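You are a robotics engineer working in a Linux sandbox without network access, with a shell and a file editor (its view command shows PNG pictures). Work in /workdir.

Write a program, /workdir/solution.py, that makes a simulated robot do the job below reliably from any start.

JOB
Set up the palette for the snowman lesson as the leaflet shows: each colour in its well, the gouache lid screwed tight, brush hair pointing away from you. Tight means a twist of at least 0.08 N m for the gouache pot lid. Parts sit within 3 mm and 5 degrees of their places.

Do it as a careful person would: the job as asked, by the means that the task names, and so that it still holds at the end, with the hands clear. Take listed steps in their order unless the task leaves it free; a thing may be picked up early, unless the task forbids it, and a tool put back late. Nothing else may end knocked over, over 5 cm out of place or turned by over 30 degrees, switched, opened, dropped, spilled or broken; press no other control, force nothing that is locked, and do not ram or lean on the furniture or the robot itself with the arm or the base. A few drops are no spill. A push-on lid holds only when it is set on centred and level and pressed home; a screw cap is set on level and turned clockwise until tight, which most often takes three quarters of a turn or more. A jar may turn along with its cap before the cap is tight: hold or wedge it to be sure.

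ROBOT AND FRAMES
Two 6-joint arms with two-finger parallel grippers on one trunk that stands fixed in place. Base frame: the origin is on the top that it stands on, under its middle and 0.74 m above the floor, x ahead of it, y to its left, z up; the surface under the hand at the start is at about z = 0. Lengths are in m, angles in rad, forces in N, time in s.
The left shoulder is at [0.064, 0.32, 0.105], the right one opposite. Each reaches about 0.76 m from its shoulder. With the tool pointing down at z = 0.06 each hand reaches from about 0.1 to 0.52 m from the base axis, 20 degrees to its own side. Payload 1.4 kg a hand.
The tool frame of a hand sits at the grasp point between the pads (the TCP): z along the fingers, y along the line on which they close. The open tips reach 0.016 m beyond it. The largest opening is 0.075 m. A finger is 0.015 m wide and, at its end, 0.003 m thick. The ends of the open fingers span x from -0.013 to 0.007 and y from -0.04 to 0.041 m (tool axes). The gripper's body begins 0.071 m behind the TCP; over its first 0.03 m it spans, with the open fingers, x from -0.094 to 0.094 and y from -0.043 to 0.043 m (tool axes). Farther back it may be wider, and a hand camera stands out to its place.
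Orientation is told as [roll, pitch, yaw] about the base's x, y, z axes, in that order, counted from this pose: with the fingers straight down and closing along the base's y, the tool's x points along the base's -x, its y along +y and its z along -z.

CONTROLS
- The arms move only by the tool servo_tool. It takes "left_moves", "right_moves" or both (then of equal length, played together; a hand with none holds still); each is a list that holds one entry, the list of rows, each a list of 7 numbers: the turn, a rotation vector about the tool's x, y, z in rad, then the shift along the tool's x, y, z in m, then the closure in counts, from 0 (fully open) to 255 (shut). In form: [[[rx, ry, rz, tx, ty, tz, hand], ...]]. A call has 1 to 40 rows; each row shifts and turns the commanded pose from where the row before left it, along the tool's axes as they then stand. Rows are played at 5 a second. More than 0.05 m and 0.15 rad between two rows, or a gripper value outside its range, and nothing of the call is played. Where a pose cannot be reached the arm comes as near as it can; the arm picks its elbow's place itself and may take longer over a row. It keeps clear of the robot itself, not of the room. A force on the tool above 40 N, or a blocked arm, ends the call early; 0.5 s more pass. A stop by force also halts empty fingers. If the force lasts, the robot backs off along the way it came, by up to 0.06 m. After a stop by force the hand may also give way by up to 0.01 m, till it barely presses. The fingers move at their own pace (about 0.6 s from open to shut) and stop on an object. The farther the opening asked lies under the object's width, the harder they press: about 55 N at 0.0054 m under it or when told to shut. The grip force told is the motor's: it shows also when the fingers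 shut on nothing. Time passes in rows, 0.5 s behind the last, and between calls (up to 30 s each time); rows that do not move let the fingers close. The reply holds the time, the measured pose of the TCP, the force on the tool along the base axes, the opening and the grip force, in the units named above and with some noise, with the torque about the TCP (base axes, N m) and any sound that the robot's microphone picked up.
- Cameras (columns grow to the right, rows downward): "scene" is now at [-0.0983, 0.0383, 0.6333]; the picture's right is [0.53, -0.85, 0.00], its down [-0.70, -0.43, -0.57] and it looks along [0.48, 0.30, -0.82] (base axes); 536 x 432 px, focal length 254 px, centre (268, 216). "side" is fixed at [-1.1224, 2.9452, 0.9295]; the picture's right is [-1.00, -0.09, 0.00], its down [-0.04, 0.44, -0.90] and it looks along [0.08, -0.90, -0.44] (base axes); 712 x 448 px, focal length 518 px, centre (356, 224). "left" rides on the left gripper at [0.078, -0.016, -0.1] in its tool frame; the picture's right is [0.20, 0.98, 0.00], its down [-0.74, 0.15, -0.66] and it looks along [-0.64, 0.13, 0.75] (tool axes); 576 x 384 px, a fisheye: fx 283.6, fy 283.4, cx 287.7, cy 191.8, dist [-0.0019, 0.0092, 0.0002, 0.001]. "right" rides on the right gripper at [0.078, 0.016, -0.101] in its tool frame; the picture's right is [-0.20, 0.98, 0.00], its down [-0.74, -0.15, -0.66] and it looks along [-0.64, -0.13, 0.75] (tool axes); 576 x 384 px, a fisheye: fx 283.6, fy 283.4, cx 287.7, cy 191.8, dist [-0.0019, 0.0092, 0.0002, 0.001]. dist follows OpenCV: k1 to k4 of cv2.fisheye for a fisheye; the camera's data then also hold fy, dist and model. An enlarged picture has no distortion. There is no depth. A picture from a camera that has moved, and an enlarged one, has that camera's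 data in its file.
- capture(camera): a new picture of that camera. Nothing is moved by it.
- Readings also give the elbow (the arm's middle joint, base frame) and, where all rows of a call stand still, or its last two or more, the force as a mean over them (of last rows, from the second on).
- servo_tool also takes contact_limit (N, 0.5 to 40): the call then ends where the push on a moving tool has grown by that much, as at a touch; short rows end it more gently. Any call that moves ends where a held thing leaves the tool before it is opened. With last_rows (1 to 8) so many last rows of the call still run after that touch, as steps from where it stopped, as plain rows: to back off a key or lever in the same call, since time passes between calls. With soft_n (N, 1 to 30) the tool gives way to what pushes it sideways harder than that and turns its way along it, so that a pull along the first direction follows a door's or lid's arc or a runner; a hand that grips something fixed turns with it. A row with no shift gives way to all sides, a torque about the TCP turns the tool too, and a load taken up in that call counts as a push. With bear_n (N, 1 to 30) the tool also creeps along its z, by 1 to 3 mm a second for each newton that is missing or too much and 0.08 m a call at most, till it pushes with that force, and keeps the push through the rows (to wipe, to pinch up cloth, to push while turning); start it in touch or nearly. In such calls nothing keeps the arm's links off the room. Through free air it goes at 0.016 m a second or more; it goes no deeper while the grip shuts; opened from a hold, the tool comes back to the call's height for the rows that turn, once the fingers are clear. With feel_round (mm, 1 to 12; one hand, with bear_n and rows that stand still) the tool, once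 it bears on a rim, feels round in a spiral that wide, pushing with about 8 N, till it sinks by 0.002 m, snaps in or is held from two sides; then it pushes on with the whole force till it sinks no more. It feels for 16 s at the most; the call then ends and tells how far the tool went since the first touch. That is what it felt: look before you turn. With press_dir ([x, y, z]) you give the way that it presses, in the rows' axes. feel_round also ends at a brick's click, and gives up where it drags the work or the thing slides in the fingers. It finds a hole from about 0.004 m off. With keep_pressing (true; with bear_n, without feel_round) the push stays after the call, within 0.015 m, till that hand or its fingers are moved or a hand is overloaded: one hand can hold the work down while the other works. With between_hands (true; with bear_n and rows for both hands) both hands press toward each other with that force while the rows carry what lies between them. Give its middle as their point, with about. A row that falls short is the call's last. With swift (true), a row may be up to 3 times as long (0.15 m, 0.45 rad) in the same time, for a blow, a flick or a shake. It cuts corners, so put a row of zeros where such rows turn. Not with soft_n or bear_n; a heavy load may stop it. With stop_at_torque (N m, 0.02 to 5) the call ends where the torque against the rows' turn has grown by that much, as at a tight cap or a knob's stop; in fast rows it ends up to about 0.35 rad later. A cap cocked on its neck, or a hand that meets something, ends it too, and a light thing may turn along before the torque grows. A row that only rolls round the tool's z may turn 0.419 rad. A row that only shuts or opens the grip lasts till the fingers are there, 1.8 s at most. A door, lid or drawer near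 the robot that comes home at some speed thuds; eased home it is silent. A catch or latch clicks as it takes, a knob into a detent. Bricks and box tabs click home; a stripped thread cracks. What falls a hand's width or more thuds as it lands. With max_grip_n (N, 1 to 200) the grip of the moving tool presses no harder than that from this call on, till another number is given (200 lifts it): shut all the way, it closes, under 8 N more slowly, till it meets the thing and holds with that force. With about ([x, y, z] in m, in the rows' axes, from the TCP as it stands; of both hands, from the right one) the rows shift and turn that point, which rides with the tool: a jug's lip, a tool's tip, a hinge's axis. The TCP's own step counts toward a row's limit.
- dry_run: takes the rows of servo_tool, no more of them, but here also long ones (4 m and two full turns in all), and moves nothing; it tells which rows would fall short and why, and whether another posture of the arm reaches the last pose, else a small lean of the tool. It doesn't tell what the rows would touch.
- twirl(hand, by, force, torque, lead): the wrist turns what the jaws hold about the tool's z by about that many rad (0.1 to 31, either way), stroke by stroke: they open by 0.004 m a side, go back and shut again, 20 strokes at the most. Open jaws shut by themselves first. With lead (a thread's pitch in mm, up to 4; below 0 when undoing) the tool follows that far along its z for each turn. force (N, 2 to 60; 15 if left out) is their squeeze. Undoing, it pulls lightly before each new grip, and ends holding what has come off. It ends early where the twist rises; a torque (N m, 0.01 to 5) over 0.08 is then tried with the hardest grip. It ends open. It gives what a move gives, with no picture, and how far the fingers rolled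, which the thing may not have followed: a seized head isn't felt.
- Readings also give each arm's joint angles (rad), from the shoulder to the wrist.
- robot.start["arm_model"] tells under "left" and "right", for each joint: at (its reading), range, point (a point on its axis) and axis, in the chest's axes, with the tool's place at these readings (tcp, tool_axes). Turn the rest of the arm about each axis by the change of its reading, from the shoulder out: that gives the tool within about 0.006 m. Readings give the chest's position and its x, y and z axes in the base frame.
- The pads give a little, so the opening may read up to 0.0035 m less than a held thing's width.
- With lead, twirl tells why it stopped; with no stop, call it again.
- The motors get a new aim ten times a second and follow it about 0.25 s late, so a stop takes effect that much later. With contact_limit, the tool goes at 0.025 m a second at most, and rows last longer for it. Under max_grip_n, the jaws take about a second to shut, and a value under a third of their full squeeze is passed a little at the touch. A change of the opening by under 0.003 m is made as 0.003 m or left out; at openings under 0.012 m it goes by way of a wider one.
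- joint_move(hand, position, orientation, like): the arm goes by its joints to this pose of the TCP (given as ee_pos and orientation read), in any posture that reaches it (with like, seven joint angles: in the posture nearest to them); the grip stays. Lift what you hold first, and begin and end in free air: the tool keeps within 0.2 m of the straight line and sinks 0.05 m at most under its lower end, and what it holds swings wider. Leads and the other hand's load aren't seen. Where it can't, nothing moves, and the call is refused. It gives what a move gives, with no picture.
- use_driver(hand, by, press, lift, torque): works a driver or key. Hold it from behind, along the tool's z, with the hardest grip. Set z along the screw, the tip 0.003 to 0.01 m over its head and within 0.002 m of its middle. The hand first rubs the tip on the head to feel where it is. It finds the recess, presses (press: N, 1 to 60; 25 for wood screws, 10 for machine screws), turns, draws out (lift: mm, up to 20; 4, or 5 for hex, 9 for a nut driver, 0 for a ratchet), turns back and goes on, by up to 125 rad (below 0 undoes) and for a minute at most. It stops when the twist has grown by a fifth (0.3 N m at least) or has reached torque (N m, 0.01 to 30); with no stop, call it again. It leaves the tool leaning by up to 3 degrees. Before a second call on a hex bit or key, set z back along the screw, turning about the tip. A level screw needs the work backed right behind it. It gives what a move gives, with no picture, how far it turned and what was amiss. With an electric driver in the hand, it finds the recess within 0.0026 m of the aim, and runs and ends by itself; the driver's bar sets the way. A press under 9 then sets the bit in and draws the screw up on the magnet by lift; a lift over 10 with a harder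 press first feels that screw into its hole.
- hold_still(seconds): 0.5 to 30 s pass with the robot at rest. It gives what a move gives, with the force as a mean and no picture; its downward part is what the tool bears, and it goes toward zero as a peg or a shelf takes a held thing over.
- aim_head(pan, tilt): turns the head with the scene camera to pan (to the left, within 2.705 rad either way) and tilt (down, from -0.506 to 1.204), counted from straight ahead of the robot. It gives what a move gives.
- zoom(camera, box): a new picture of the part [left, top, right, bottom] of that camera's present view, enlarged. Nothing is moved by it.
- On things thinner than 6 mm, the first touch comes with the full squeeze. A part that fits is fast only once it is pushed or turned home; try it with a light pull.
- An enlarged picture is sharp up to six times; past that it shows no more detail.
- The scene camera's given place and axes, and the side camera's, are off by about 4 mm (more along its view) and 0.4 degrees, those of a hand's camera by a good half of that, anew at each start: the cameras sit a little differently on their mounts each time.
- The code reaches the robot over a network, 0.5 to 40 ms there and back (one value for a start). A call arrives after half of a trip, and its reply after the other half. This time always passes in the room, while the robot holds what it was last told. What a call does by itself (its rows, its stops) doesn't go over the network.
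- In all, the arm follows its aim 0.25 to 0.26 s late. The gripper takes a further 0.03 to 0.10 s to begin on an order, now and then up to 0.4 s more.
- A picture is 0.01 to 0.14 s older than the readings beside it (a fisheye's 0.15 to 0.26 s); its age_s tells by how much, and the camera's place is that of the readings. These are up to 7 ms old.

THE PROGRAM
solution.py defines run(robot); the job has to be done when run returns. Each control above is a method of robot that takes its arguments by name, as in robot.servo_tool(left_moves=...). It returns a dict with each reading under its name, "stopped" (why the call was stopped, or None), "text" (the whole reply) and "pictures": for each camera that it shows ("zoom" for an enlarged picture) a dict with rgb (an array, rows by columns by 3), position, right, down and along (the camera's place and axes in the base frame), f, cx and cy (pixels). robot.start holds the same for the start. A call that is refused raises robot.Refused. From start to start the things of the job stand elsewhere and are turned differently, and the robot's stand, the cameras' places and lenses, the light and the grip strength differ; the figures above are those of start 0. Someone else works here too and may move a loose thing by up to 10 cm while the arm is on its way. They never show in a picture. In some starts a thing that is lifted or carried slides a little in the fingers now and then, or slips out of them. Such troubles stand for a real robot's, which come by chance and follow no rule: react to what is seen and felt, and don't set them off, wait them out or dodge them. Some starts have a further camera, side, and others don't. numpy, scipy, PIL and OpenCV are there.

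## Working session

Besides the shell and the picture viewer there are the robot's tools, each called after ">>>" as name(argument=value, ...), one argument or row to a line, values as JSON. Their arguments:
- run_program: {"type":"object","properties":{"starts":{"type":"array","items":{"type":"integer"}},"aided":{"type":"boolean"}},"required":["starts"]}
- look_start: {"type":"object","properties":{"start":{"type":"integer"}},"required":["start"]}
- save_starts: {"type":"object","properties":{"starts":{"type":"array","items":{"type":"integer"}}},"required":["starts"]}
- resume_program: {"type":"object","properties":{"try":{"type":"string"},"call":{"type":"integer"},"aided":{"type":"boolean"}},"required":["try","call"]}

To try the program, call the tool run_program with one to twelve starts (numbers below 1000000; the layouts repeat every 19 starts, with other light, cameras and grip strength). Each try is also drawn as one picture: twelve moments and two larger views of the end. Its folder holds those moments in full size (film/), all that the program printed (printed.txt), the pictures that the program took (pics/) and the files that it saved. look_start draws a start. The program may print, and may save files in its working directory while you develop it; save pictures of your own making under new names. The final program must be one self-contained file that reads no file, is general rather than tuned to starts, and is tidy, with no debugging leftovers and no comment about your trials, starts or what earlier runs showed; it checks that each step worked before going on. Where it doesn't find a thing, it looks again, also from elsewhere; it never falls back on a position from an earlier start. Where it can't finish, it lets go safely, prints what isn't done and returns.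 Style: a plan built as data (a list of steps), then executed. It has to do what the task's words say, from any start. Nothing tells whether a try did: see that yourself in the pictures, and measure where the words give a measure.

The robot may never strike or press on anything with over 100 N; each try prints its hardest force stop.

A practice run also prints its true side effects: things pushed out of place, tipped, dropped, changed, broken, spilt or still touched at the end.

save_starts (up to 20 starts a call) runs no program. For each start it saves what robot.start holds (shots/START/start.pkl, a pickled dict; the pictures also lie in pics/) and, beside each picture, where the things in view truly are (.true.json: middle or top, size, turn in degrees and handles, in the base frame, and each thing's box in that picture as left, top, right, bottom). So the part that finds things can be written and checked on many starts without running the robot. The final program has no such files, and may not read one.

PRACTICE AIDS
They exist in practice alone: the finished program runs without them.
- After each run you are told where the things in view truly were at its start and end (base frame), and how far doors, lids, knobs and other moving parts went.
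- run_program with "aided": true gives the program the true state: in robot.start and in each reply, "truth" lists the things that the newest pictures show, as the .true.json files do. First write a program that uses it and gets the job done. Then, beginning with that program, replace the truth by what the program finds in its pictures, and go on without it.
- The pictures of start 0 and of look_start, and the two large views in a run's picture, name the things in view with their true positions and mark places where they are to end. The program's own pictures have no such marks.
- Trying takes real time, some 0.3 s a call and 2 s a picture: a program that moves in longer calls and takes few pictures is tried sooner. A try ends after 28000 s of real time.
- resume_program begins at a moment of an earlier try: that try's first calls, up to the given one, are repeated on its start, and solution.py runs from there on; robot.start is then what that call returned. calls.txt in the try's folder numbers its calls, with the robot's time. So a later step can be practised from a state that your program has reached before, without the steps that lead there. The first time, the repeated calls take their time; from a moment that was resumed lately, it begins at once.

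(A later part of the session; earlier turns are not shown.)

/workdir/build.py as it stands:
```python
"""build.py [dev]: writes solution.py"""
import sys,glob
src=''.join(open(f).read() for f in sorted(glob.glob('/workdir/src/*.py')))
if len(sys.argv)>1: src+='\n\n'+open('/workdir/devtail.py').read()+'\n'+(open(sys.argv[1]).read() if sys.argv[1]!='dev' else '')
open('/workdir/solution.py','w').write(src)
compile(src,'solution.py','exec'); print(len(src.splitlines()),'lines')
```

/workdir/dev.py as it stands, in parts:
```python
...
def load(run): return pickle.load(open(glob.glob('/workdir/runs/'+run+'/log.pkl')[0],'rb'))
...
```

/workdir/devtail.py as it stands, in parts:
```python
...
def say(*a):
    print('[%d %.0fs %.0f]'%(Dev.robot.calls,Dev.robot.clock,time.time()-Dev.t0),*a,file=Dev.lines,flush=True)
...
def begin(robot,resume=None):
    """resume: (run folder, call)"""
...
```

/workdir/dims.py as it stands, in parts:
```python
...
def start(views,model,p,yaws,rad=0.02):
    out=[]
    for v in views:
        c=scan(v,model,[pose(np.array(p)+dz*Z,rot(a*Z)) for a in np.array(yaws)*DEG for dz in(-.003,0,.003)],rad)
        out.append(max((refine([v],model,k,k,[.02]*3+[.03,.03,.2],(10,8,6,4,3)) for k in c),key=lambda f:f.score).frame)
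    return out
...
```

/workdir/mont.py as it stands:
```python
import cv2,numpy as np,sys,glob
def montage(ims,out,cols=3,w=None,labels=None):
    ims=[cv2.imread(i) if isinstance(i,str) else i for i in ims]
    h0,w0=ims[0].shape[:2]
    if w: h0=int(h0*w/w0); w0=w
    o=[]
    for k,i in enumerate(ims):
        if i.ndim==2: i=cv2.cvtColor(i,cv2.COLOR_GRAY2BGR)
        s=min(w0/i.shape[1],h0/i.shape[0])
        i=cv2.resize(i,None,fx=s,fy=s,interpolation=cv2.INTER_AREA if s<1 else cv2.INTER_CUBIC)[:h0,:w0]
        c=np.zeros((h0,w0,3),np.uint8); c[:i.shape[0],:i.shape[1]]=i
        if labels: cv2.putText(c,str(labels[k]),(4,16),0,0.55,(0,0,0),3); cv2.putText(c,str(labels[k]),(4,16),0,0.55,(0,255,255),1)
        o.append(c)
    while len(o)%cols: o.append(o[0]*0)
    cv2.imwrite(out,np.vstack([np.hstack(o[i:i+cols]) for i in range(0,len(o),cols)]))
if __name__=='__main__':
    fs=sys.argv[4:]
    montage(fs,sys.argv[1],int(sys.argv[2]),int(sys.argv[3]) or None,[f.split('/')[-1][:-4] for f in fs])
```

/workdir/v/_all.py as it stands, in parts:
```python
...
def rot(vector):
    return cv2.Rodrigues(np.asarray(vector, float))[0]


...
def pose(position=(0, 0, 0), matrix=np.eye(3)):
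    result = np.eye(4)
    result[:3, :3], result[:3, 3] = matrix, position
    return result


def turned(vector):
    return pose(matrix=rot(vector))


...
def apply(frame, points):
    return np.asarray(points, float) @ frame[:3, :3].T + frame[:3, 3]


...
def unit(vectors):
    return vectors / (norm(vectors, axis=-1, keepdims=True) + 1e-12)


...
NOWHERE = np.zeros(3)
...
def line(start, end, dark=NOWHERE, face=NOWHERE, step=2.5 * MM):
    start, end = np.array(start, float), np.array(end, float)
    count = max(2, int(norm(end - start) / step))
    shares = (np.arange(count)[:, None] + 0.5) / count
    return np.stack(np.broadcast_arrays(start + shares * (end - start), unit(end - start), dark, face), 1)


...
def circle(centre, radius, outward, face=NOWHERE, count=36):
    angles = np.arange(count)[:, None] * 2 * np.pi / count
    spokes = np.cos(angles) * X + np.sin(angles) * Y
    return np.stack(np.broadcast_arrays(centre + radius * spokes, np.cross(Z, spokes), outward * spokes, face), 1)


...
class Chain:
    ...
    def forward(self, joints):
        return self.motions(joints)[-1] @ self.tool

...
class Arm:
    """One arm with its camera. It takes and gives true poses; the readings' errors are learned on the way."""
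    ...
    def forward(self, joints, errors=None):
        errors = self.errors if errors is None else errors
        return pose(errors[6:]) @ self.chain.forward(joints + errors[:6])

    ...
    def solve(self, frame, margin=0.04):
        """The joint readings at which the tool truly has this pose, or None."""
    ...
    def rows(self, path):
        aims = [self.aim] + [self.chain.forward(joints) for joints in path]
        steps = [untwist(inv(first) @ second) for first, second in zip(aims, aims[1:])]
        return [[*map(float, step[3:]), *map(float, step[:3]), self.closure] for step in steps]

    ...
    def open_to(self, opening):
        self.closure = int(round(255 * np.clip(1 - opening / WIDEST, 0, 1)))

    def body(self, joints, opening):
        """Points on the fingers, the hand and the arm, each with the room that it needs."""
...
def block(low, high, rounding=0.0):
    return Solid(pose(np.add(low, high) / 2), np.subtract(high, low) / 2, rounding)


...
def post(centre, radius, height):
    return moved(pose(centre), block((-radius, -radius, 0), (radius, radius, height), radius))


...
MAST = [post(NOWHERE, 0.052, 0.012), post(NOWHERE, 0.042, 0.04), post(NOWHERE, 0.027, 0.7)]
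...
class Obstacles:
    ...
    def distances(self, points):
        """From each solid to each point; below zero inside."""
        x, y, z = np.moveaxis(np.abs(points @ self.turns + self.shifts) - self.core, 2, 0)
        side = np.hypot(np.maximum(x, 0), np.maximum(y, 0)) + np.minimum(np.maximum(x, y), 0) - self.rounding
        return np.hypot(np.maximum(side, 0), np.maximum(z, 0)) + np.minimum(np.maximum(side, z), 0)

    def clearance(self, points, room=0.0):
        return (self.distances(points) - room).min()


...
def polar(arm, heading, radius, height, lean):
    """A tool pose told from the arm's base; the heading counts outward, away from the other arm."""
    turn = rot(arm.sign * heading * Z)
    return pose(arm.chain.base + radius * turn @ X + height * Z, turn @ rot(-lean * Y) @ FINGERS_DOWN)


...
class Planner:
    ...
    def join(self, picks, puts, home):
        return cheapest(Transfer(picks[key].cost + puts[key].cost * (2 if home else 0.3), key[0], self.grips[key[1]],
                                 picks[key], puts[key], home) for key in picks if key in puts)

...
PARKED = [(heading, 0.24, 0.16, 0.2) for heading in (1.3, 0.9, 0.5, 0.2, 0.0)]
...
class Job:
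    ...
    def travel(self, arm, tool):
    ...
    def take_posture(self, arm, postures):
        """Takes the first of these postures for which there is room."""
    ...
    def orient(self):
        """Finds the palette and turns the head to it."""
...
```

>>> run_program(
  starts=[4,12],
)

```text
start 4: the program ran to its end; ended at 23 s after 405 calls; force stops 0; side effects: none; picture: runs/016_start4/film.png
truly, at the start (base frame, m): ochre paint pan middle [0.4, 0.614, 0.02], turned 126.0 degrees; orange paint pan middle [0.319, 0.547, 0.02], turned 28.0 degrees; lemon paint pan middle [0.486, 0.699, 0.02], turned 173.0 degrees; leaf green paint pan middle [0.206, 0.485, 0.02], turned -114.0 degrees; turquoise paint pan middle [0.362, 0.7, 0.02], turned -136.0 degrees; cobalt paint pan middle [0.103, 0.404, 0.011], turned -176.0 degrees; violet paint pan middle [0.07, 0.537, 0.011], turned -134.0 degrees; grey paint pan middle [0.486, 0.589, 0.02], turned -140.0 degrees; sienna paint pan middle [0.094, 0.625, 0.011], turned 92.0 degrees; red paint pan middle [0.419, 0.535, 0.02], turned -94.0 degrees; rose paint pan middle [0.227, 0.683, 0.02], turned -123.0 degrees; black paint pan middle [0.419, 0.671, 0.02], turned -86.0 degrees; mixing dish middle [0.3, 0.015, 0.02], turned 0.0 degrees; steel dipper middle [0.413, 0.022, 0.032], turned 180.0 degrees; square gouache pot middle [0.036, 0.602, 0.023], turned -99.0 degrees; teal wash brush middle [0.349, -0.075, 0.029], turned 0.0 degrees
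truly, at the end (base frame, m): ochre paint pan middle [0.4, 0.614, 0.02], turned 126.0 degrees; orange paint pan middle [0.319, 0.547, 0.02], turned 28.0 degrees; lemon paint pan middle [0.486, 0.699, 0.02], turned 173.0 degrees; leaf green paint pan middle [0.206, 0.485, 0.02], turned -114.0 degrees; turquoise paint pan middle [0.362, 0.7, 0.02], turned -136.0 degrees; cobalt paint pan middle [0.103, 0.404, 0.011], turned -176.0 degrees; violet paint pan middle [0.07, 0.537, 0.011], turned -134.0 degrees; grey paint pan middle [0.486, 0.589, 0.02], turned -140.0 degrees; sienna paint pan middle [0.094, 0.625, 0.011], turned 92.0 degrees; red paint pan middle [0.419, 0.535, 0.02], turned -94.0 degrees; rose paint pan middle [0.227, 0.683, 0.02], turned -123.0 degrees; black paint pan middle [0.419, 0.671, 0.02], turned -86.0 degrees; mixing dish middle [0.3, 0.015, 0.02], turned 0.0 degrees; steel dipper middle [0.413, 0.022, 0.032], turned 180.0 degrees; square gouache pot middle [0.036, 0.602, 0.023], turned -99.0 degrees; teal wash brush middle [0.349, -0.075, 0.029], turned 0.0 degrees

start 12: the program ran to its end; ended at 20 s after 405 calls; force stops 0; side effects: none; picture: runs/016_start12/film.png
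truly, at the start (base frame, m): ochre paint pan middle [0.407, 0.072, 0.02], turned -160.0 degrees; orange paint pan middle [0.085, -0.072, 0.011], turned 8.0 degrees; lemon paint pan middle [0.53, 0.208, 0.017], turned 16.0 degrees; leaf green paint pan middle [0.352, 0.103, 0.02], turned -89.0 degrees; turquoise paint pan middle [0.497, 0.016, 0.02], turned -7.0 degrees; cobalt paint pan middle [0.115, 0.006, 0.011], turned 45.0 degrees; violet paint pan middle [0.285, 0.155, 0.02], turned -72.0 degrees; grey paint pan middle [0.388, 0.222, 0.02], turned -19.0 degrees; sienna paint pan middle [0.045, 0.107, 0.011], turned 25.0 degrees; red paint pan middle [0.505, 0.143, 0.02], turned 70.0 degrees; rose paint pan middle [0.209, 0.152, 0.02], turned 133.0 degrees; black paint pan middle [0.462, 0.229, 0.02], turned 81.0 degrees; mixing dish middle [0.306, -0.453, 0.02], turned -178.0 degrees; steel dipper middle [0.45, -0.485, 0.032], turned -90.0 degrees; square gouache pot middle [0.182, 0.016, 0.032], turned -3.0 degrees; teal wash brush middle [0.349, -0.575, 0.029], turned 0.0 degrees
truly, at the end (base frame, m): ochre paint pan middle [0.407, 0.072, 0.02], turned -160.0 degrees; orange paint pan middle [0.085, -0.072, 0.011], turned 8.0 degrees; leaf green paint pan middle [0.352, 0.103, 0.02], turned -89.0 degrees; turquoise paint pan middle [0.497, 0.016, 0.02], turned -7.0 degrees; cobalt paint pan middle [0.115, 0.006, 0.011], turned 45.0 degrees; violet paint pan middle [0.285, 0.155, 0.02], turned -72.0 degrees; grey paint pan middle [0.388, 0.222, 0.02], turned -19.0 degrees; sienna paint pan middle [0.045, 0.107, 0.011], turned 25.0 degrees; red paint pan middle [0.505, 0.143, 0.02], turned 70.0 degrees; rose paint pan middle [0.209, 0.152, 0.02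], turned 133.0 degrees; black paint pan middle [0.462, 0.229, 0.02], turned 81.0 degrees; mixing dish middle [0.306, -0.453, 0.02], turned -178.0 degrees; steel dipper middle [0.45, -0.485, 0.032], turned -90.0 degrees; square gouache pot middle [0.182, 0.016, 0.032], turned -3.0 degrees; teal wash brush middle [0.349, -0.575, 0.029], turned 0.0 degrees; crimson sable brush middle [0.35, -0.635, 0.029], turned 0.0 degrees
```

```bash
cd /workdir && cat > t30.py <<'E'
from dev import *
import re
from scipy.optimize import minimize
for run in('016_start4','016_start12'):
    D=pickle.load(open('runs/%s/dry.pkl'%run,'rb'))
    class R: start=pickle.load(open('runs/%s/start.pkl'%run,'rb'))
    arm=Arm(R,'left'); edge=[]; free=[]
    for path,t in D:
        m=re.search(r'\(row (\d+): ([^;]*); short by ([\d.]+) m and ([\d.]+)',t)
        if m and int(m[1])>9: i=int(m[1])-1; edge.append(path[i])
        elif not m: free.append(path[-1])
    print(run,len(D),len(edge),len(free))
    for op in (.041,.075):
        E=np.array([arm.body(j,op)[0][:-10]-arm.chain.base for j in edge]); F=np.array([arm.body(j,op)[0][:-10]-arm.chain.base for j in free])
        def clear(A,p):
            O=Obstacles([block((p[0]-p[1],p[2]-p[3],-.1),(p[0]+p[1],p[2]+p[3],p[4])),post((p[0],p[2],0),p[5],.14)])
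            return O.distances(A.reshape(-1,3)).reshape(2,len(A),-1).min((0,2))-p[6]
        f=lambda p:np.r_[clear(E,p)+.001,np.minimum(clear(F,p),0)]*1e3
        r=least_squares(f,[0,.037,0,.1,.055,.055,.01],loss='soft_l1',x_scale=.01,diff_step=1e-2)
        e=f(r.x)[:len(E)]; print(op,(r.x*1e3).round(1),'rms %.1f'%e.std(),np.percentile(e,[0,5,50,95,100]).round(1))
E
python t30.py
```

```text
016_start4 400 144 187
0.041 [  8.1  25.2   4.2 263.3 220.6  20.1 -24.4] rms 1.2 [0.2 0.2 0.4 2.9 9. ]
0.075 [  0.   54.8  -1.1 134.9 108.9  21.5 -41.7] rms 6.8 [-5.  -1.9  1.5 15.5 40.4]
016_start12 400 144 188
0.041 [  9.3  28.2  22.4 251.2 233.  -12.7 -27.3] rms 1.3 [ 0.2  0.2  0.5  3.3 10.2]
0.075 [  0.1  45.8  -1.8 125.3  99.8   9.9 -32.3] rms 6.7 [-6.  -2.1  1.3 15.1 38.9]
```

```bash
cd /workdir && cat > t30.py <<'E'
from dev import *
import re
run='016_start4'
D=pickle.load(open('runs/%s/dry.pkl'%run,'rb'))
class R: start=pickle.load(open('runs/%s/start.pkl'%run,'rb'))
arm=Arm(R,'left'); edge=[]; free=[]
for path,t in D:
    m=re.search(r'\(row (\d+): ([^;]*); short by ([\d.]+) m and ([\d.]+)',t)
    if m and int(m[1])>9: i=int(m[1])-1; edge.append(path[i]); free.append(path[i-1])
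    elif not m: free.append(path[-1])
class Ax:
    def __init__(s):
        s.im=np.full((600,640,3),255,np.uint8)
        for k in range(-16,30):
            cv2.line(s.im,(40+k*40,0),(40+k*40,600),(220,220,220) if k%5 else (0,0,0)); cv2.line(s.im,(0,0+360-k*40),(640,360-k*40),(220,220,220) if k%5 else (0,0,0))
    def plot(s,x,y,c,ms=3):
        for a,b in zip(np.atleast_1d(x),np.atleast_1d(y)): cv2.circle(s.im,(int(40+a*4000),int(360-b*4000)),ms,(0,160,0) if c[0]=='g' else (0,0,255),-1)
ax=[Ax() for _ in range(6)]
A=np.concatenate([arm.body(j,.041)[0][:-10]-arm.chain.base for j in free])
for a,(lo,hi) in zip(ax,((0,.015),(.015,.03),(.03,.045),(.045,.06),(.06,.08),(.08,.12))):
    k=(A[:,2]>lo)&(A[:,2]<hi); a.plot(abs(A[k,1]),A[k,0],'g',ms=1)
montage([a.im for a in ax],'v/dry.png',3,640)
for op in (.041,.05,.06,.075):
    E=np.array([arm.body(j,op)[0][:-10]-arm.chain.base for j in edge]); F=np.array([arm.body(j,op)[0][:-10]-arm.chain.base for j in free])
    for top in (.01,.02,.03,.04,.05,.06):
        O=Obstacles([block((-.036,-.1,-.1),(.036,.1,top))]); P=Obstacles([post(NOWHERE,.055,.14)])
        c=lambda A,O:O.distances(A.reshape(-1,3)).reshape(len(A),-1).min(1)*1e3
        print(op,top,'edge',np.percentile(np.minimum(c(E,O),c(E,P)),[0,10,50,90,100]).round(0),'free',np.percentile(c(F,O),[0,2,10]).round(0))
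E
python t30.py
```

```text
0.041 0.01 edge [-16.   7.  18.  27.  37.] free [-11.  -5.   0.]
0.041 0.02 edge [-16.   3.  14.  23.  35.] free [-18. -14.  -7.]
0.041 0.03 edge [-16.   2.  10.  20.  30.] free [-23. -19. -12.]
0.041 0.04 edge [-16.   1.   8.  17.  23.] free [-29. -25. -15.]
0.041 0.05 edge [-16.  -1.   5.  13.  17.] free [-35. -30. -16.]
0.041 0.06 edge [-16.  -2.   3.   9.  11.] free [-35. -32. -17.]
0.05 0.01 edge [-16.   6.  16.  26.  34.] free [-13.  -6.  -0.]
0.05 0.02 edge [-16.   2.  11.  20.  32.] free [-20. -14.  -7.]
0.05 0.03 edge [-16.  -1.   7.  17.  29.] free [-26. -19. -12.]
0.05 0.04 edge [-16.  -2.   5.  13.  20.] free [-29. -26. -17.]
0.05 0.05 edge [-16.  -3.   3.  10.  14.] free [-36. -31. -18.]
0.05 0.06 edge [-16.  -4.   0.   6.   8.] free [-36. -33. -19.]
0.06 0.01 edge [-16.   4.  15.  26.  35.] free [-12.  -7.  -1.]
0.06 0.02 edge [-16.   1.   9.  19.  30.] free [-20. -15.  -7.]
0.06 0.03 edge [-16.  -3.   4.  13.  25.] free [-27. -19. -13.]
0.06 0.04 edge [-16.  -5.   2.  10.  17.] free [-32. -26. -17.]
0.06 0.05 edge [-16.  -7.  -0.   6.  11.] free [-35. -31. -19.]
0.06 0.06 edge [-16.  -7.  -3.   3.   6.] free [-36. -34. -19.]
0.075 0.01 edge [-16.   1.  11.  23.  36.] free [-13.  -9.  -2.]
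0.075 0.02 edge [-16.  -3.   6.  18.  27.] free [-23. -16.  -8.]
0.075 0.03 edge [-16.  -6.   1.  11.  20.] free [-29. -20. -12.]
0.075 0.04 edge [-16. -10.  -2.   6.  13.] free [-35. -28. -18.]
0.075 0.05 edge [-16. -11.  -5.   3.   7.] free [-36. -32. -21.]
0.075 0.06 edge [-16. -12.  -7.   1.   4.] free [-36. -34. -22.]
```

View /workdir/v/dry.png

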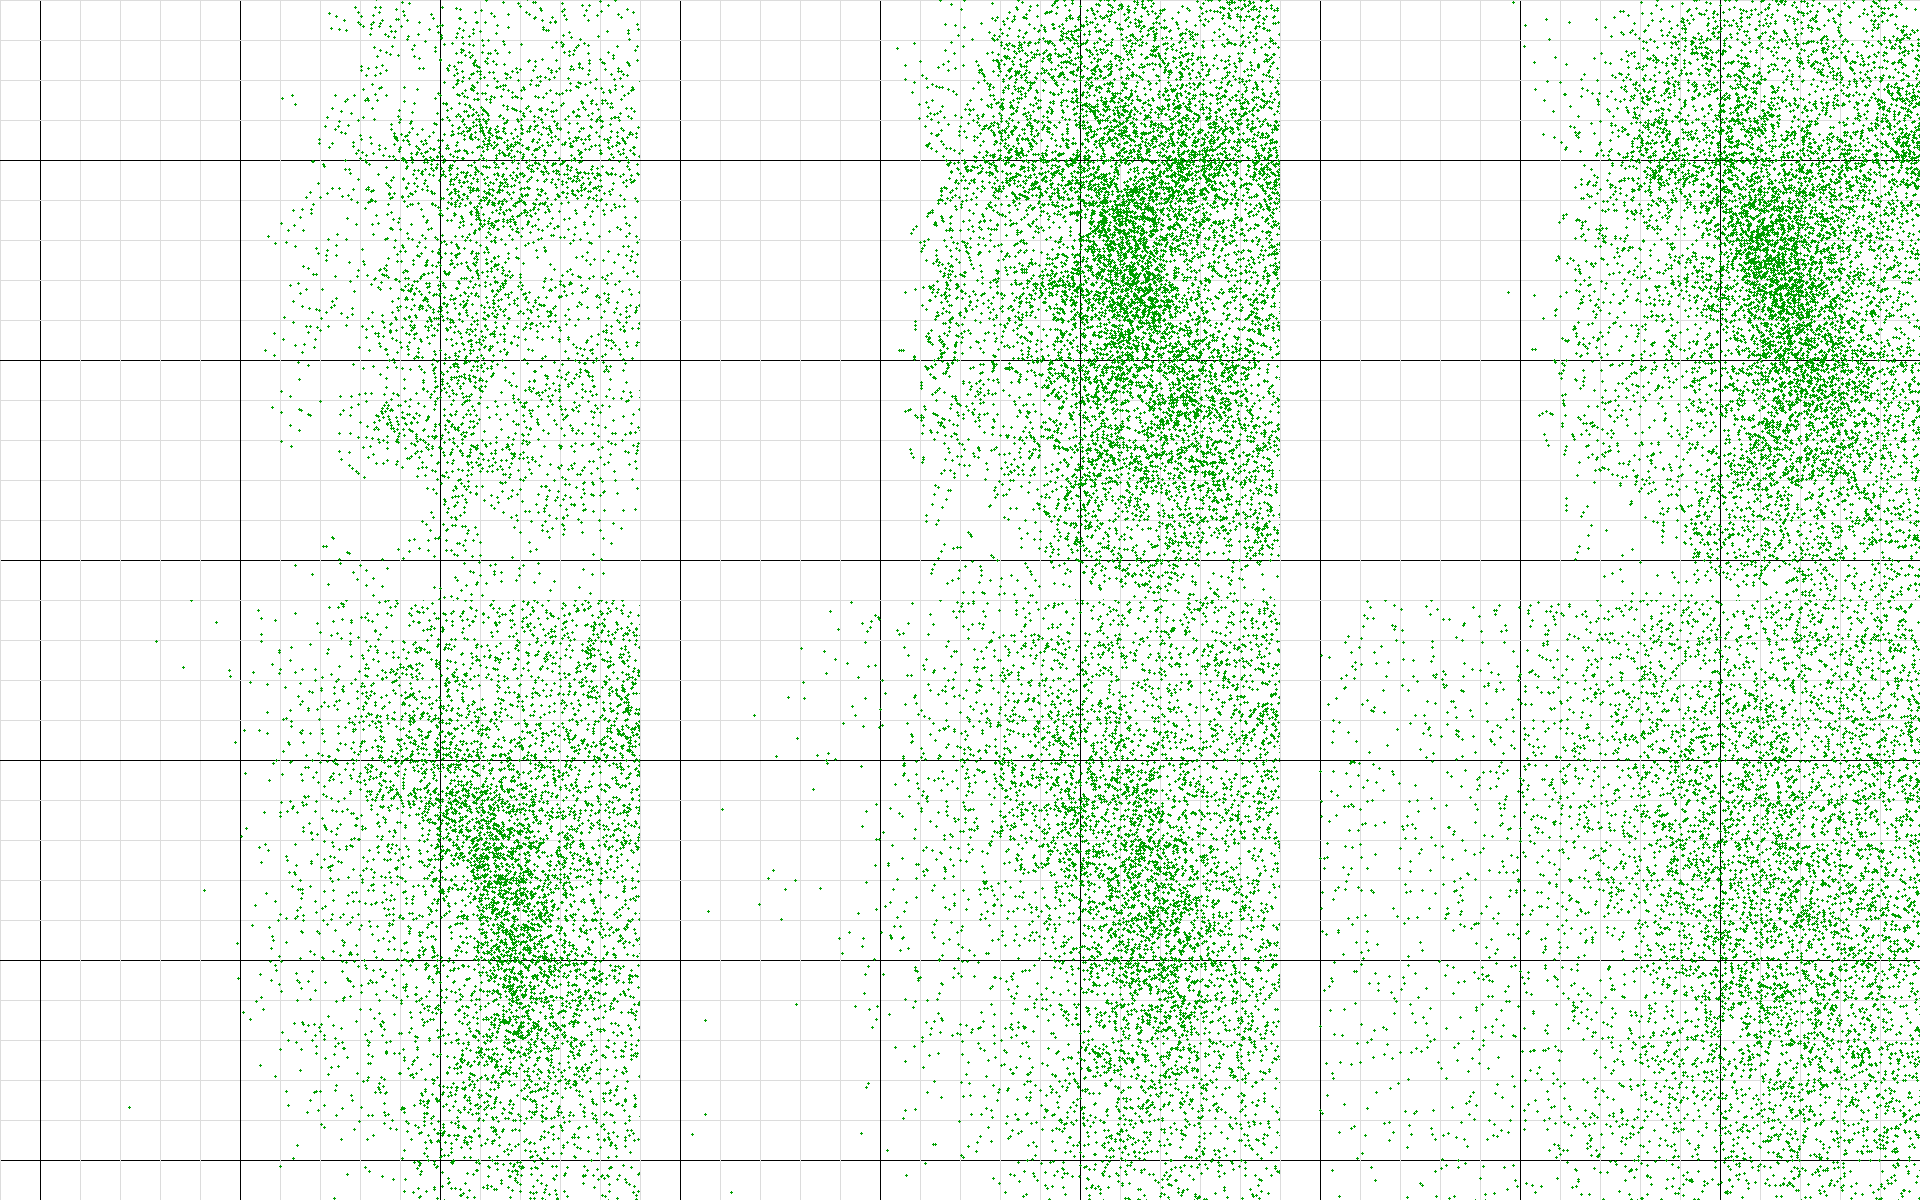

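```bash
cd /workdir && cat > t31.py <<'E'
from dev import *
import re
class R: start=pickle.load(open('runs/016_start4/start.pkl','rb'))
arm=Arm(R,'left'); edge=[]; free=[]
for run,first in(('016_start4',9),('015_start4',2)):
  D=pickle.load(open('runs/%s/dry.pkl'%run,'rb'))
  for path,t in D[:400 if first==9 else 260]:
    m=re.search(r'\(row (\d+): ([^;]*); short by ([\d.]+) m and ([\d.]+)',t)
    op=.041 if first==9 else .075
    if m and int(m[1])>first: i=int(m[1])-1; edge.append((path[i],op)); free.append((path[i-1],op))
    elif not m: free.append((path[-1],op))
def ok(j): return Obstacles(MAST).clearance(*arm.body(j,.075))>.03
edge=[e for e in edge if ok(e[0])]; free=[e for e in free if ok(e[0])]
print(len(edge),len(free))
if __name__=='__main__':
  for j,op in sorted(edge,key=lambda e:(e[1],e[0][5]))[::4]:
    T=pose(matrix=rot(j[0]*Z))@pose(-arm.chain.base)@arm.forward(j); P=(arm.body(j,op)[0][:-10]-arm.chain.base); r=norm(P[:,:2],axis=1); r[P[:,2]>.14]=1; k=r.argmin()
    print(op,j.round(2),'tcp',(T[:3,3]*1e3).round(),'z',T[:3,2].round(2),'near r %.0f z %.0f'%(r[k]*1e3,P[k,2]*1e3),(apply(inv(arm.forward(j)),P[k]+arm.chain.base)*1e3).round())
E
python t31.py
```

```text
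220 574
0.041 [ 1.02 -0.28  2.49  1.2   1.18 -1.95] tcp [132. -25.  22.] z [-0.24 -0.38 -0.89] near r 97 z 107 [-55. -45. -62.]
0.041 [-1.32 -0.64  2.59  1.14  1.66 -1.86] tcp [138.  57.  48.] z [ 0.06  0.09 -0.99] near r 70 z 99 [-88. -45. -62.]
0.041 [ 1.85 -0.51  2.59  1.01  1.66 -1.8 ] tcp [155.  58.  32.] z [ 0.04  0.09 -1.  ] near r 92 z 85 [-88. -44. -62.]
0.041 [ 1.9  -0.77  2.68  0.99  1.73 -1.78] tcp [151.  69.  46.] z [ 0.23  0.16 -0.96] near r 74 z 120 [ -68.  -44. -100.]
0.041 [-1.2  -0.19  2.44  1.19  1.69 -1.72] tcp [134.  63.  31.] z [-0.3   0.12 -0.95] near r 98 z 98 [-88. -44. -62.]
0.041 [ 2.4  -0.68  2.67  1.06  1.76 -1.64] tcp [127.  74.  38.] z [ 0.09  0.19 -0.98] near r 71 z 119 [ -68.  -44. -100.]
0.041 [-1.16 -0.5   2.52  1.15  1.45 -1.57] tcp [133.  23.  40.] z [-0.02 -0.12 -0.99] near r 91 z 106 [-23. -45. -62.]
0.041 [ 1.43 -0.62  2.57  1.06  1.21 -1.5 ] tcp [146. -17.  41.] z [ 0.13 -0.35 -0.93] near r 90 z 135 [ -17.  -44. -100.]
0.041 [-0.98 -0.56  2.57  1.1   1.47 -1.44] tcp [129.  27.  35.] z [ 0.03 -0.1  -0.99] near r 85 z 135 [ -17.  -44. -100.]
0.041 [ 1.99 -0.52  2.56  1.07  1.69 -1.37] tcp [131.  62.  42.] z [ 0.03  0.12 -0.99] near r 92 z 137 [ -17.  -44. -100.]
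0.041 [-0.92 -0.18  2.45  1.18  1.68 -1.31] tcp [118.  60.  33.] z [-0.3   0.11 -0.95] near r 102 z 100 [-23. -45. -62.]
0.041 [ 1.79 -0.59  2.61  1.01  1.78 -1.26] tcp [130.  75.  43.] z [ 0.1   0.21 -0.97] near r 88 z 130 [ -18.  -44. -100.]
0.041 [-1.01 -0.15  2.4   1.26  1.79 -1.21] tcp [113.  76.  53.] z [-0.35  0.22 -0.91] near r 104 z 114 [-23. -45. -62.]
0.041 [-1.17 -0.11  2.41  1.16  1.59 -1.19] tcp [125.  44.  27.] z [-0.3   0.02 -0.95] near r 106 z 20 [  2. -23.  15.]
0.041 [-1.15 -0.1   2.33  1.22  1.53 -1.11] tcp [131.  33.  41.] z [-0.31 -0.04 -0.95] near r 108 z 34 [  7. -23.  15.]
0.041 [-1.05 -0.29  2.48  1.09  1.54 -1.08] tcp [126.  34.  29.] z [-0.13 -0.03 -0.99] near r 93 z 96 [ 10. -44. -62.]
0.041 [ 2.19 -0.55  2.55  1.05  1.69 -0.91] tcp [124.  54.  47.] z [ 0.09  0.12 -0.99] near r 79 z 139 [   8.  -44. -100.]
0.041 [ 1.87 -0.43  2.46  1.09  1.48 -0.83] tcp [130.  18.  46.] z [ 0.01 -0.09 -1.  ] near r 81 z 131 [ 65. -32. -88.]
0.041 [-0.22 -0.28  2.55  1.05  1.97 -0.43] tcp [94. 82. 37.] z [-0.16  0.39 -0.91] near r 58 z 138 [ 94. -32. -88.]
0.041 [-1.99 -0.36  2.52  1.01  1.53  0.49] tcp [118. -27.  27.] z [-0.02 -0.04 -1.  ] near r 45 z 118 [ 94.  32. -88.]
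0.041 [-1.67 -0.48  2.6   0.93  1.39  0.8 ] tcp [130. -62.  30.] z [ 0.1  -0.18 -0.98] near r 86 z 119 [   8.   44. -100.]
0.041 [-2.    0.01  2.33  1.19  1.59  1.  ] tcp [128. -34.  28.] z [-0.37  0.02 -0.93] near r 104 z 23 [ 7. 23. 15.]
0.041 [-1.39 -0.62  2.54  1.07  1.74  1.08] tcp [133. -10.  48.] z [ 0.15  0.17 -0.97] near r 81 z 104 [ 10.  44. -62.]
0.041 [ 0.75 -0.73  2.75  0.89  1.21  1.16] tcp [123. -97.  36.] z [ 0.21 -0.36 -0.91] near r 68 z 135 [ -17.   44. -130.]
0.041 [-1.36 -0.5   2.59  1.    1.64  1.21] tcp [134. -30.  24.] z [ 0.05  0.07 -1.  ] near r 89 z 122 [   8.   44. -100.]
0.041 [ 1.27 -0.36  2.47  1.1   1.68  1.28] tcp [138. -24.  36.] z [-0.07  0.11 -0.99] near r 101 z 101 [ 10.  45. -62.]
0.041 [ 0.45 -0.44  2.68  1.04  1.1   1.29] tcp [  97. -113.   40.] z [-0.12 -0.45 -0.88] near r 78 z 69 [-55.  44. -62.]
0.041 [-1.16 -0.68  2.57  1.11  1.89  1.35] tcp [129.  11.  45.] z [ 0.12  0.31 -0.94] near r 74 z 134 [   8.   44. -100.]
0.041 [-2.18 -0.49  2.59  1.03  1.57  1.42] tcp [134. -44.  27.] z [ 0.01 -0.   -1.  ] near r 94 z 88 [-23.  45. -62.]
0.041 [ 1.22 -0.5   2.51  1.14  1.64  1.47] tcp [135. -33.  43.] z [-0.    0.07 -1.  ] near r 93 z 107 [-23.  44. -62.]
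0.041 [ 1.33 -0.47  2.54  1.09  1.61  1.58] tcp [139. -37.  33.] z [-0.02  0.04 -1.  ] near r 96 z 107 [-43.  44. -71.]
0.041 [-1.38 -0.18  2.37  1.26  1.86  1.62] tcp [133.   4.  36.] z [-0.29  0.28 -0.91] near r 107 z 27 [ 7. 23. 15.]
0.041 [-1.59 -0.11  2.33  1.32  1.66  1.72] tcp [132. -28.  40.] z [-0.39  0.09 -0.92] near r 107 z 36 [-7. 23. 15.]
0.041 [ 0.89 -1.13  2.78  1.01  1.59  1.79] tcp [150. -40.  47.] z [ 0.46  0.02 -0.89] near r 42 z 137 [ -69.   44. -130.]
0.041 [-1.62 -0.6   2.58  1.1   1.7   1.98] tcp [154. -18.  38.] z [ 0.07  0.13 -0.99] near r 80 z 138 [ -68.   44. -100.]
0.075 [-0.78 -0.46  2.43  1.27  1.55 -1.42] tcp [122.  40.  63.] z [-0.09 -0.02 -1.  ] near r 72 z 130 [-23. -62. -62.]
0.075 [ 1.09 -0.54  2.5   1.24  1.71 -1.19] tcp [103.  63.  61.] z [-0.06  0.14 -0.99] near r 59 z 119 [-23. -62. -62.]
0.075 [ 0.45 -0.42  2.37  1.35  1.54 -0.98] tcp [99. 31. 76.] z [-0.16 -0.03 -0.99] near r 55 z 129 [  9. -56. -45.]
0.075 [ 1.4  -0.22  2.3   1.21  1.54 -0.86] tcp [142.  29.  61.] z [-0.15 -0.03 -0.99] near r 99 z 132 [ 10. -62. -62.]
0.075 [ 1.25 -0.56  2.57  0.94  1.63 -0.6 ] tcp [136.  35.  37.] z [ 0.19  0.06 -0.98] near r 61 z 107 [ 94. -32. -88.]
0.075 [-1.29 -0.21  2.33  1.23  1.48 -0.34] tcp [114.   0.  59.] z [-0.21 -0.09 -0.97] near r 99 z 51 [  7. -38.  15.]
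0.075 [-1.39 -0.68  2.33  1.15  1.4  -0.2 ] tcp [142. -20. 109.] z [ 0.32 -0.17 -0.93] near r 127 z 133 [  8. -37. -25.]
0.075 [ 0.5  -0.51  2.36  1.19  1.76 -0.15] tcp [123.  37.  86.] z [ 0.1   0.19 -0.98] near r 102 z 138 [ 10. -37. -62.]
0.075 [ 0.54 -0.3   2.34  1.21  1.8  -0.07] tcp [119.  41.  70.] z [-0.1   0.23 -0.97] near r 108 z 48 [  7. -40.  15.]
0.075 [-1.21 -0.58  2.51  0.88  1.21  0.02] tcp [158. -60.  64.] z [ 0.3  -0.35 -0.89] near r 20 z 133 [ 112.   32. -130.]
0.075 [ 1.33 -0.52  2.4   1.13  1.57  0.1 ] tcp [129.  -4.  73.] z [ 0.13  0.   -0.99] near r 112 z 133 [ 10.  38. -62.]
0.075 [-0.28 -0.66  2.58  0.99  1.54  0.27] tcp [124. -17.  44.] z [ 0.23 -0.03 -0.97] near r 11 z 106 [ 94.  32. -88.]
0.075 [ 0.12 -0.73  2.41  1.33  1.43  0.29] tcp [ 84. -35.  94.] z [ 0.14 -0.14 -0.98] near r 59 z 128 [  9.  57. -45.]
0.075 [-1.   -0.64  2.33  1.44  1.63  0.44] tcp [ 76.  -9. 106.] z [ 0.01  0.06 -1.  ] near r 56 z 132 [  8.  38. -25.]
0.075 [ 0.43 -0.59  2.47  1.2   1.43  0.6 ] tcp [105. -48.  71.] z [ 0.07 -0.14 -0.99] near r 59 z 123 [ 10.  62. -62.]
0.075 [-0.46 -0.5   2.4   1.32  1.57  0.78] tcp [ 95. -31.  78.] z [-0.08 -0.   -1.  ] near r 52 z 127 [  9.  57. -45.]
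0.075 [-0.29 -0.61  2.44  1.24  1.55  0.86] tcp [111. -37.  77.] z [ 0.08 -0.02 -1.  ] near r 53 z 134 [ 10.  61. -62.]
0.075 [ 0.94 -0.63  2.44  1.37  1.18  1.28] tcp [  96. -102.  107.] z [-0.04 -0.38 -0.92] near r 55 z 140 [-55.  62. -62.]
0.075 [-0.14 -0.86  2.56  1.16  1.47  1.32] tcp [124. -58.  76.] z [ 0.27 -0.1  -0.96] near r 59 z 117 [-23.  62. -62.]
0.075 [ 0.72 -0.56  2.6   1.1   1.53  1.71] tcp [132. -50.  33.] z [-0.   -0.04 -1.  ] near r 63 z 93 [-55.  61. -62.]
```

```bash
cd /workdir && python - <<'E'
import pickle,re,collections
for run in('015_start4','016_start4'):
    D=pickle.load(open('runs/%s/dry.pkl'%run,'rb'))
    print(collections.Counter(re.sub(r'[-\d.]+','N',re.sub(r'row [\d, ]+\(','rows (',t))[:150] for p,t in D).most_common(12))
E
```

```text
[('every row is in reach', 327), ("left hand would fall short: rows (row N: the arm would meet the robot's body; short by N m and N rad; no clear posture reaches the last pose from here", 179), ("left hand would fall short: rows (row N: the arm would meet the robot's body; short by N m and N rad; another posture of the arm reaches the last pose", 10), ('left hand would fall short: rows (row N: the arm would meet the other arm; short by N m and N rad; no clear posture reaches the last pose from here; i', 4)]
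[("left hand would fall short: rows (row N: the arm would meet the robot's body; short by N m and N rad; no clear posture reaches the last pose from here", 212), ('every row is in reach', 187), ("left hand would fall short: rows (row N: the arm would meet the robot's body; short by N m and N rad; another posture of the arm reaches the last pose", 1)]
```

```bash
cd /workdir && cat > t32.py <<'E'
from t31 import *
E=[j for j,o in edge if o<.05]; F=[j for j,o in free if o<.05]
im=[np.full((700,640,3),255,np.uint8) for _ in range(3)]
for L,col in((F,(0,160,0)),(E,(0,0,255))):
    for j in L:
        T=pose(matrix=rot(j[0]*Z))@pose(-arm.chain.base)@arm.forward(j); r=norm(T[:2,3]); 
        rad=unit(T[:3,3]*[1,1,0]); ang=np.arctan2(rad@T[:3,1],-rad@T[:3,0])
        cv2.circle(im[0],(int(320+ang*140),int(700-(r-.06)*5500)),3,col,-1)
        W=pose(-arm.chain.base)@arm.forward(j)
        if abs(ang)>.9: cv2.circle(im[1],(int(W[1,3]*1800+320),int(400-W[0,3]*1800)),3,col,-1); cv2.circle(im[2],(int(320+(rad@T[:3,2])*600),int(700-(r-.06)*5500)),3,col,-1)
montage(im,'v/dry.png',3,640)
E
python t32.py
```

```text
220 574
```

View /workdir/v/dry.png

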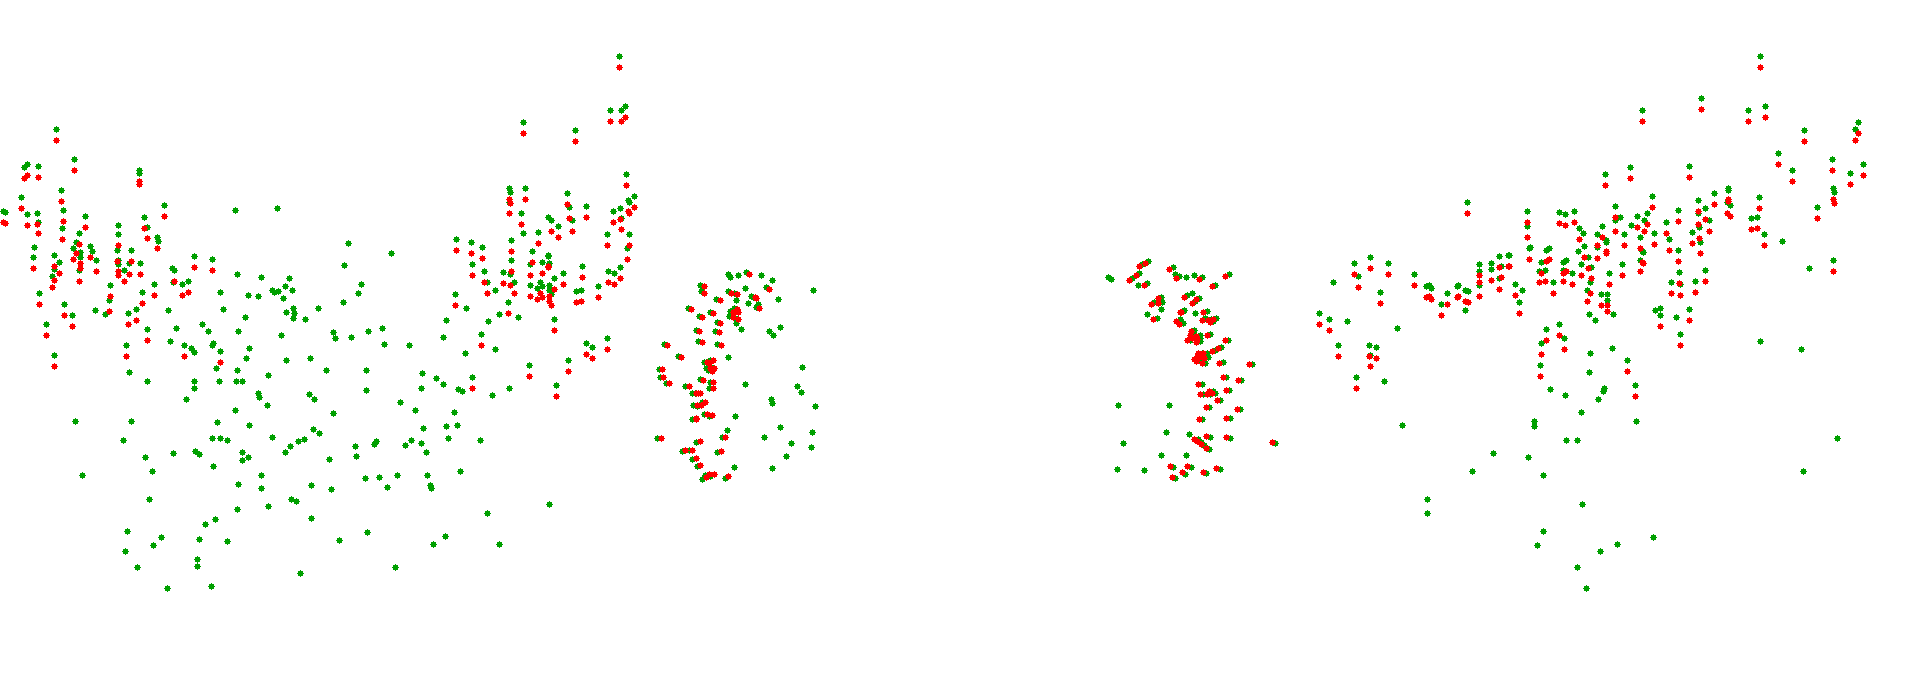

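```bash
cd /workdir && cat > x5.py <<'E'
import re
def run(robot):
    job=begin(robot); out=[]
    try:
        job.orient(); arm=job.arms[0]
        job.take_posture(job.arms[1],PARKED)
        for op in (.041,.075):
          arm.open_to(op)
          for heading in (1.57,.8,0):
            job.travel(arm,polar(arm,heading,.22,.12,0))
            for z in (.025,.06,.1):
                res=[]
                for spin in np.arange(-1.8,1.81,.3):
                    radii=np.linspace(.19,.07,31)
                    path=[arm.solve(polar(arm,heading,r,z,0)@turned(spin*Z),0) for r in radii]
                    n=next((k for k,j in enumerate(path) if j is None),len(path)); path=path[:n]
                    lead=[arm.joints+s*(path[0]-arm.joints) for s in np.linspace(0,1,9)[1:-1]]
                    t=robot.dry_run(left_moves=[arm.rows(lead+path)])['text']
                    m=re.search(r'row ([\d, ]+)\(row (\d+): ([^;]*)',t)
                    res.append('%3.0f%s'%(radii[max(0,int(m[2])-8)]*1e3,'' if 'body' in m[3] else '*') if m else ' ok')
                say(op,heading,z,' '.join(res))
    except Exception: say(traceback.format_exc())
E
python build.py x5.py
```

```text
1912 lines
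```

>>> run_program(
  starts=[13],
)

```text
start 13: the program ran to its end; ended at 26 s after 243 calls; force stops 0; side effects: none; picture: runs/017_start13/film.png
truly, at the start (base frame, m): ochre paint pan middle [0.419, 0.003, 0.02], turned -90.0 degrees; orange paint pan middle [0.363, -0.063, 0.02], turned -92.0 degrees; lemon paint pan middle [0.486, 0.071, 0.02], turned -87.0 degrees; leaf green paint pan middle [0.309, 0.004, 0.02], turned -124.0 degrees; turquoise paint pan middle [0.504, 0.123, 0.02], turned -98.0 degrees; cobalt paint pan middle [0.126, -0.152, 0.011], turned -131.0 degrees; violet paint pan middle [0.225, 0.03, 0.02], turned -160.0 degrees; grey paint pan middle [0.498, -0.001, 0.02], turned 85.0 degrees; sienna paint pan middle [0.301, 0.082, 0.02], turned 70.0 degrees; red paint pan middle [0.437, -0.086, 0.02], turned -2.0 degrees; rose paint pan middle [0.042, -0.174, 0.011], turned -63.0 degrees; black paint pan middle [0.41, 0.087, 0.02], turned 3.0 degrees; mixing dish middle [0.3, -0.585, 0.02], turned 0.0 degrees; steel dipper middle [0.44, -0.618, 0.032], turned 85.0 degrees; square gouache pot middle [0.215, -0.098, 0.032], turned -74.0 degrees; teal wash brush middle [0.349, -0.675, 0.029], turned 0.0 degrees
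truly, at the end (base frame, m): ochre paint pan middle [0.419, 0.003, 0.02], turned -90.0 degrees; orange paint pan middle [0.363, -0.063, 0.02], turned -92.0 degrees; lemon paint pan middle [0.486, 0.071, 0.02], turned -87.0 degrees; leaf green paint pan middle [0.309, 0.004, 0.02], turned -124.0 degrees; turquoise paint pan middle [0.504, 0.123, 0.02], turned -98.0 degrees; cobalt paint pan middle [0.126, -0.152, 0.011], turned -131.0 degrees; violet paint pan middle [0.225, 0.03, 0.02], turned -160.0 degrees; grey paint pan middle [0.498, -0.001, 0.02], turned 85.0 degrees; sienna paint pan middle [0.301, 0.082, 0.02], turned 70.0 degrees; red paint pan middle [0.437, -0.086, 0.02], turned -2.0 degrees; rose paint pan middle [0.042, -0.174, 0.011], turned -63.0 degrees; black paint pan middle [0.41, 0.087, 0.02], turned 3.0 degrees; mixing dish middle [0.3, -0.585, 0.02], turned 0.0 degrees; steel dipper middle [0.44, -0.618, 0.032], turned 85.0 degrees; square gouache pot middle [0.215, -0.098, 0.032], turned -74.0 degrees; teal wash brush middle [0.349, -0.675, 0.029], turned 0.0 degrees
```

```bash
cd /workdir && cat runs/017*/trace.txt
```

```text
[4 10s 21] 0.041 1.57 0.025 146 142 142 134 126 122 158 158 142 134 142 142 146
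[4 10s 28] 0.041 1.57 0.06 134 134 130 130 122 114 142 142 126 130 130 134 134
[4 10s 32] 0.041 1.57 0.1  94  90  90  86  82  74 102  98  82  86  90  90  94
[5 13s 40] 0.041 0.8 0.025 134 122 110 110 110 126 158 158 142  98 106 106 114
[5 13s 46] 0.041 0.8 0.06 110 110 106  98  98  98 142 146 130  98 106 106 110
[5 13s 50] 0.041 0.8 0.1  98  94  90  90  82  74 102 102  86  90  90  90  94
[6 16s 58] 0.041 0 0.025 114 110 106  98  86 122 158 158 146  98 106 106 114
[6 16s 63] 0.041 0 0.06 110 106 106  98  86  98 142 146 130  98 106 106 110
[6 16s 68] 0.041 0 0.1  98  94  90  90  82  74 102 102  86  90  90  90  94
[7 20s 79] 0.075 1.57 0.025 162 162 154 142 126 126 158 158 142 142 154 162 162
[7 20s 86] 0.075 1.57 0.06 150 150 146 138 126 110 142 142 126 138 146 150 150
[7 20s 91] 0.075 1.57 0.1 114 110 106  98  86  70 102  98  86  98 106 110 114
[8 23s 100] 0.075 0.8 0.025 150 138 130 126 122 126 158 158 142 106 122 126 130
[8 23s 106] 0.075 0.8 0.06 126 126 118 114 114 106 142 146 130 106 122 122 130
[8 23s 110] 0.075 0.8 0.1 114 110 106  98  86  70 102 102  86  98 106 106 114
[9 26s 119] 0.075 0 0.025 130 126 122 106  86 122 158 158 146 106 122 126 130
[9 26s 125] 0.075 0 0.06 126 126 118 106  86  98 142 142 130 106 118 122 126
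[9 26s 129] 0.075 0 0.1 114 110 106  98  86  70  98 102  86  98 106 106 114
```

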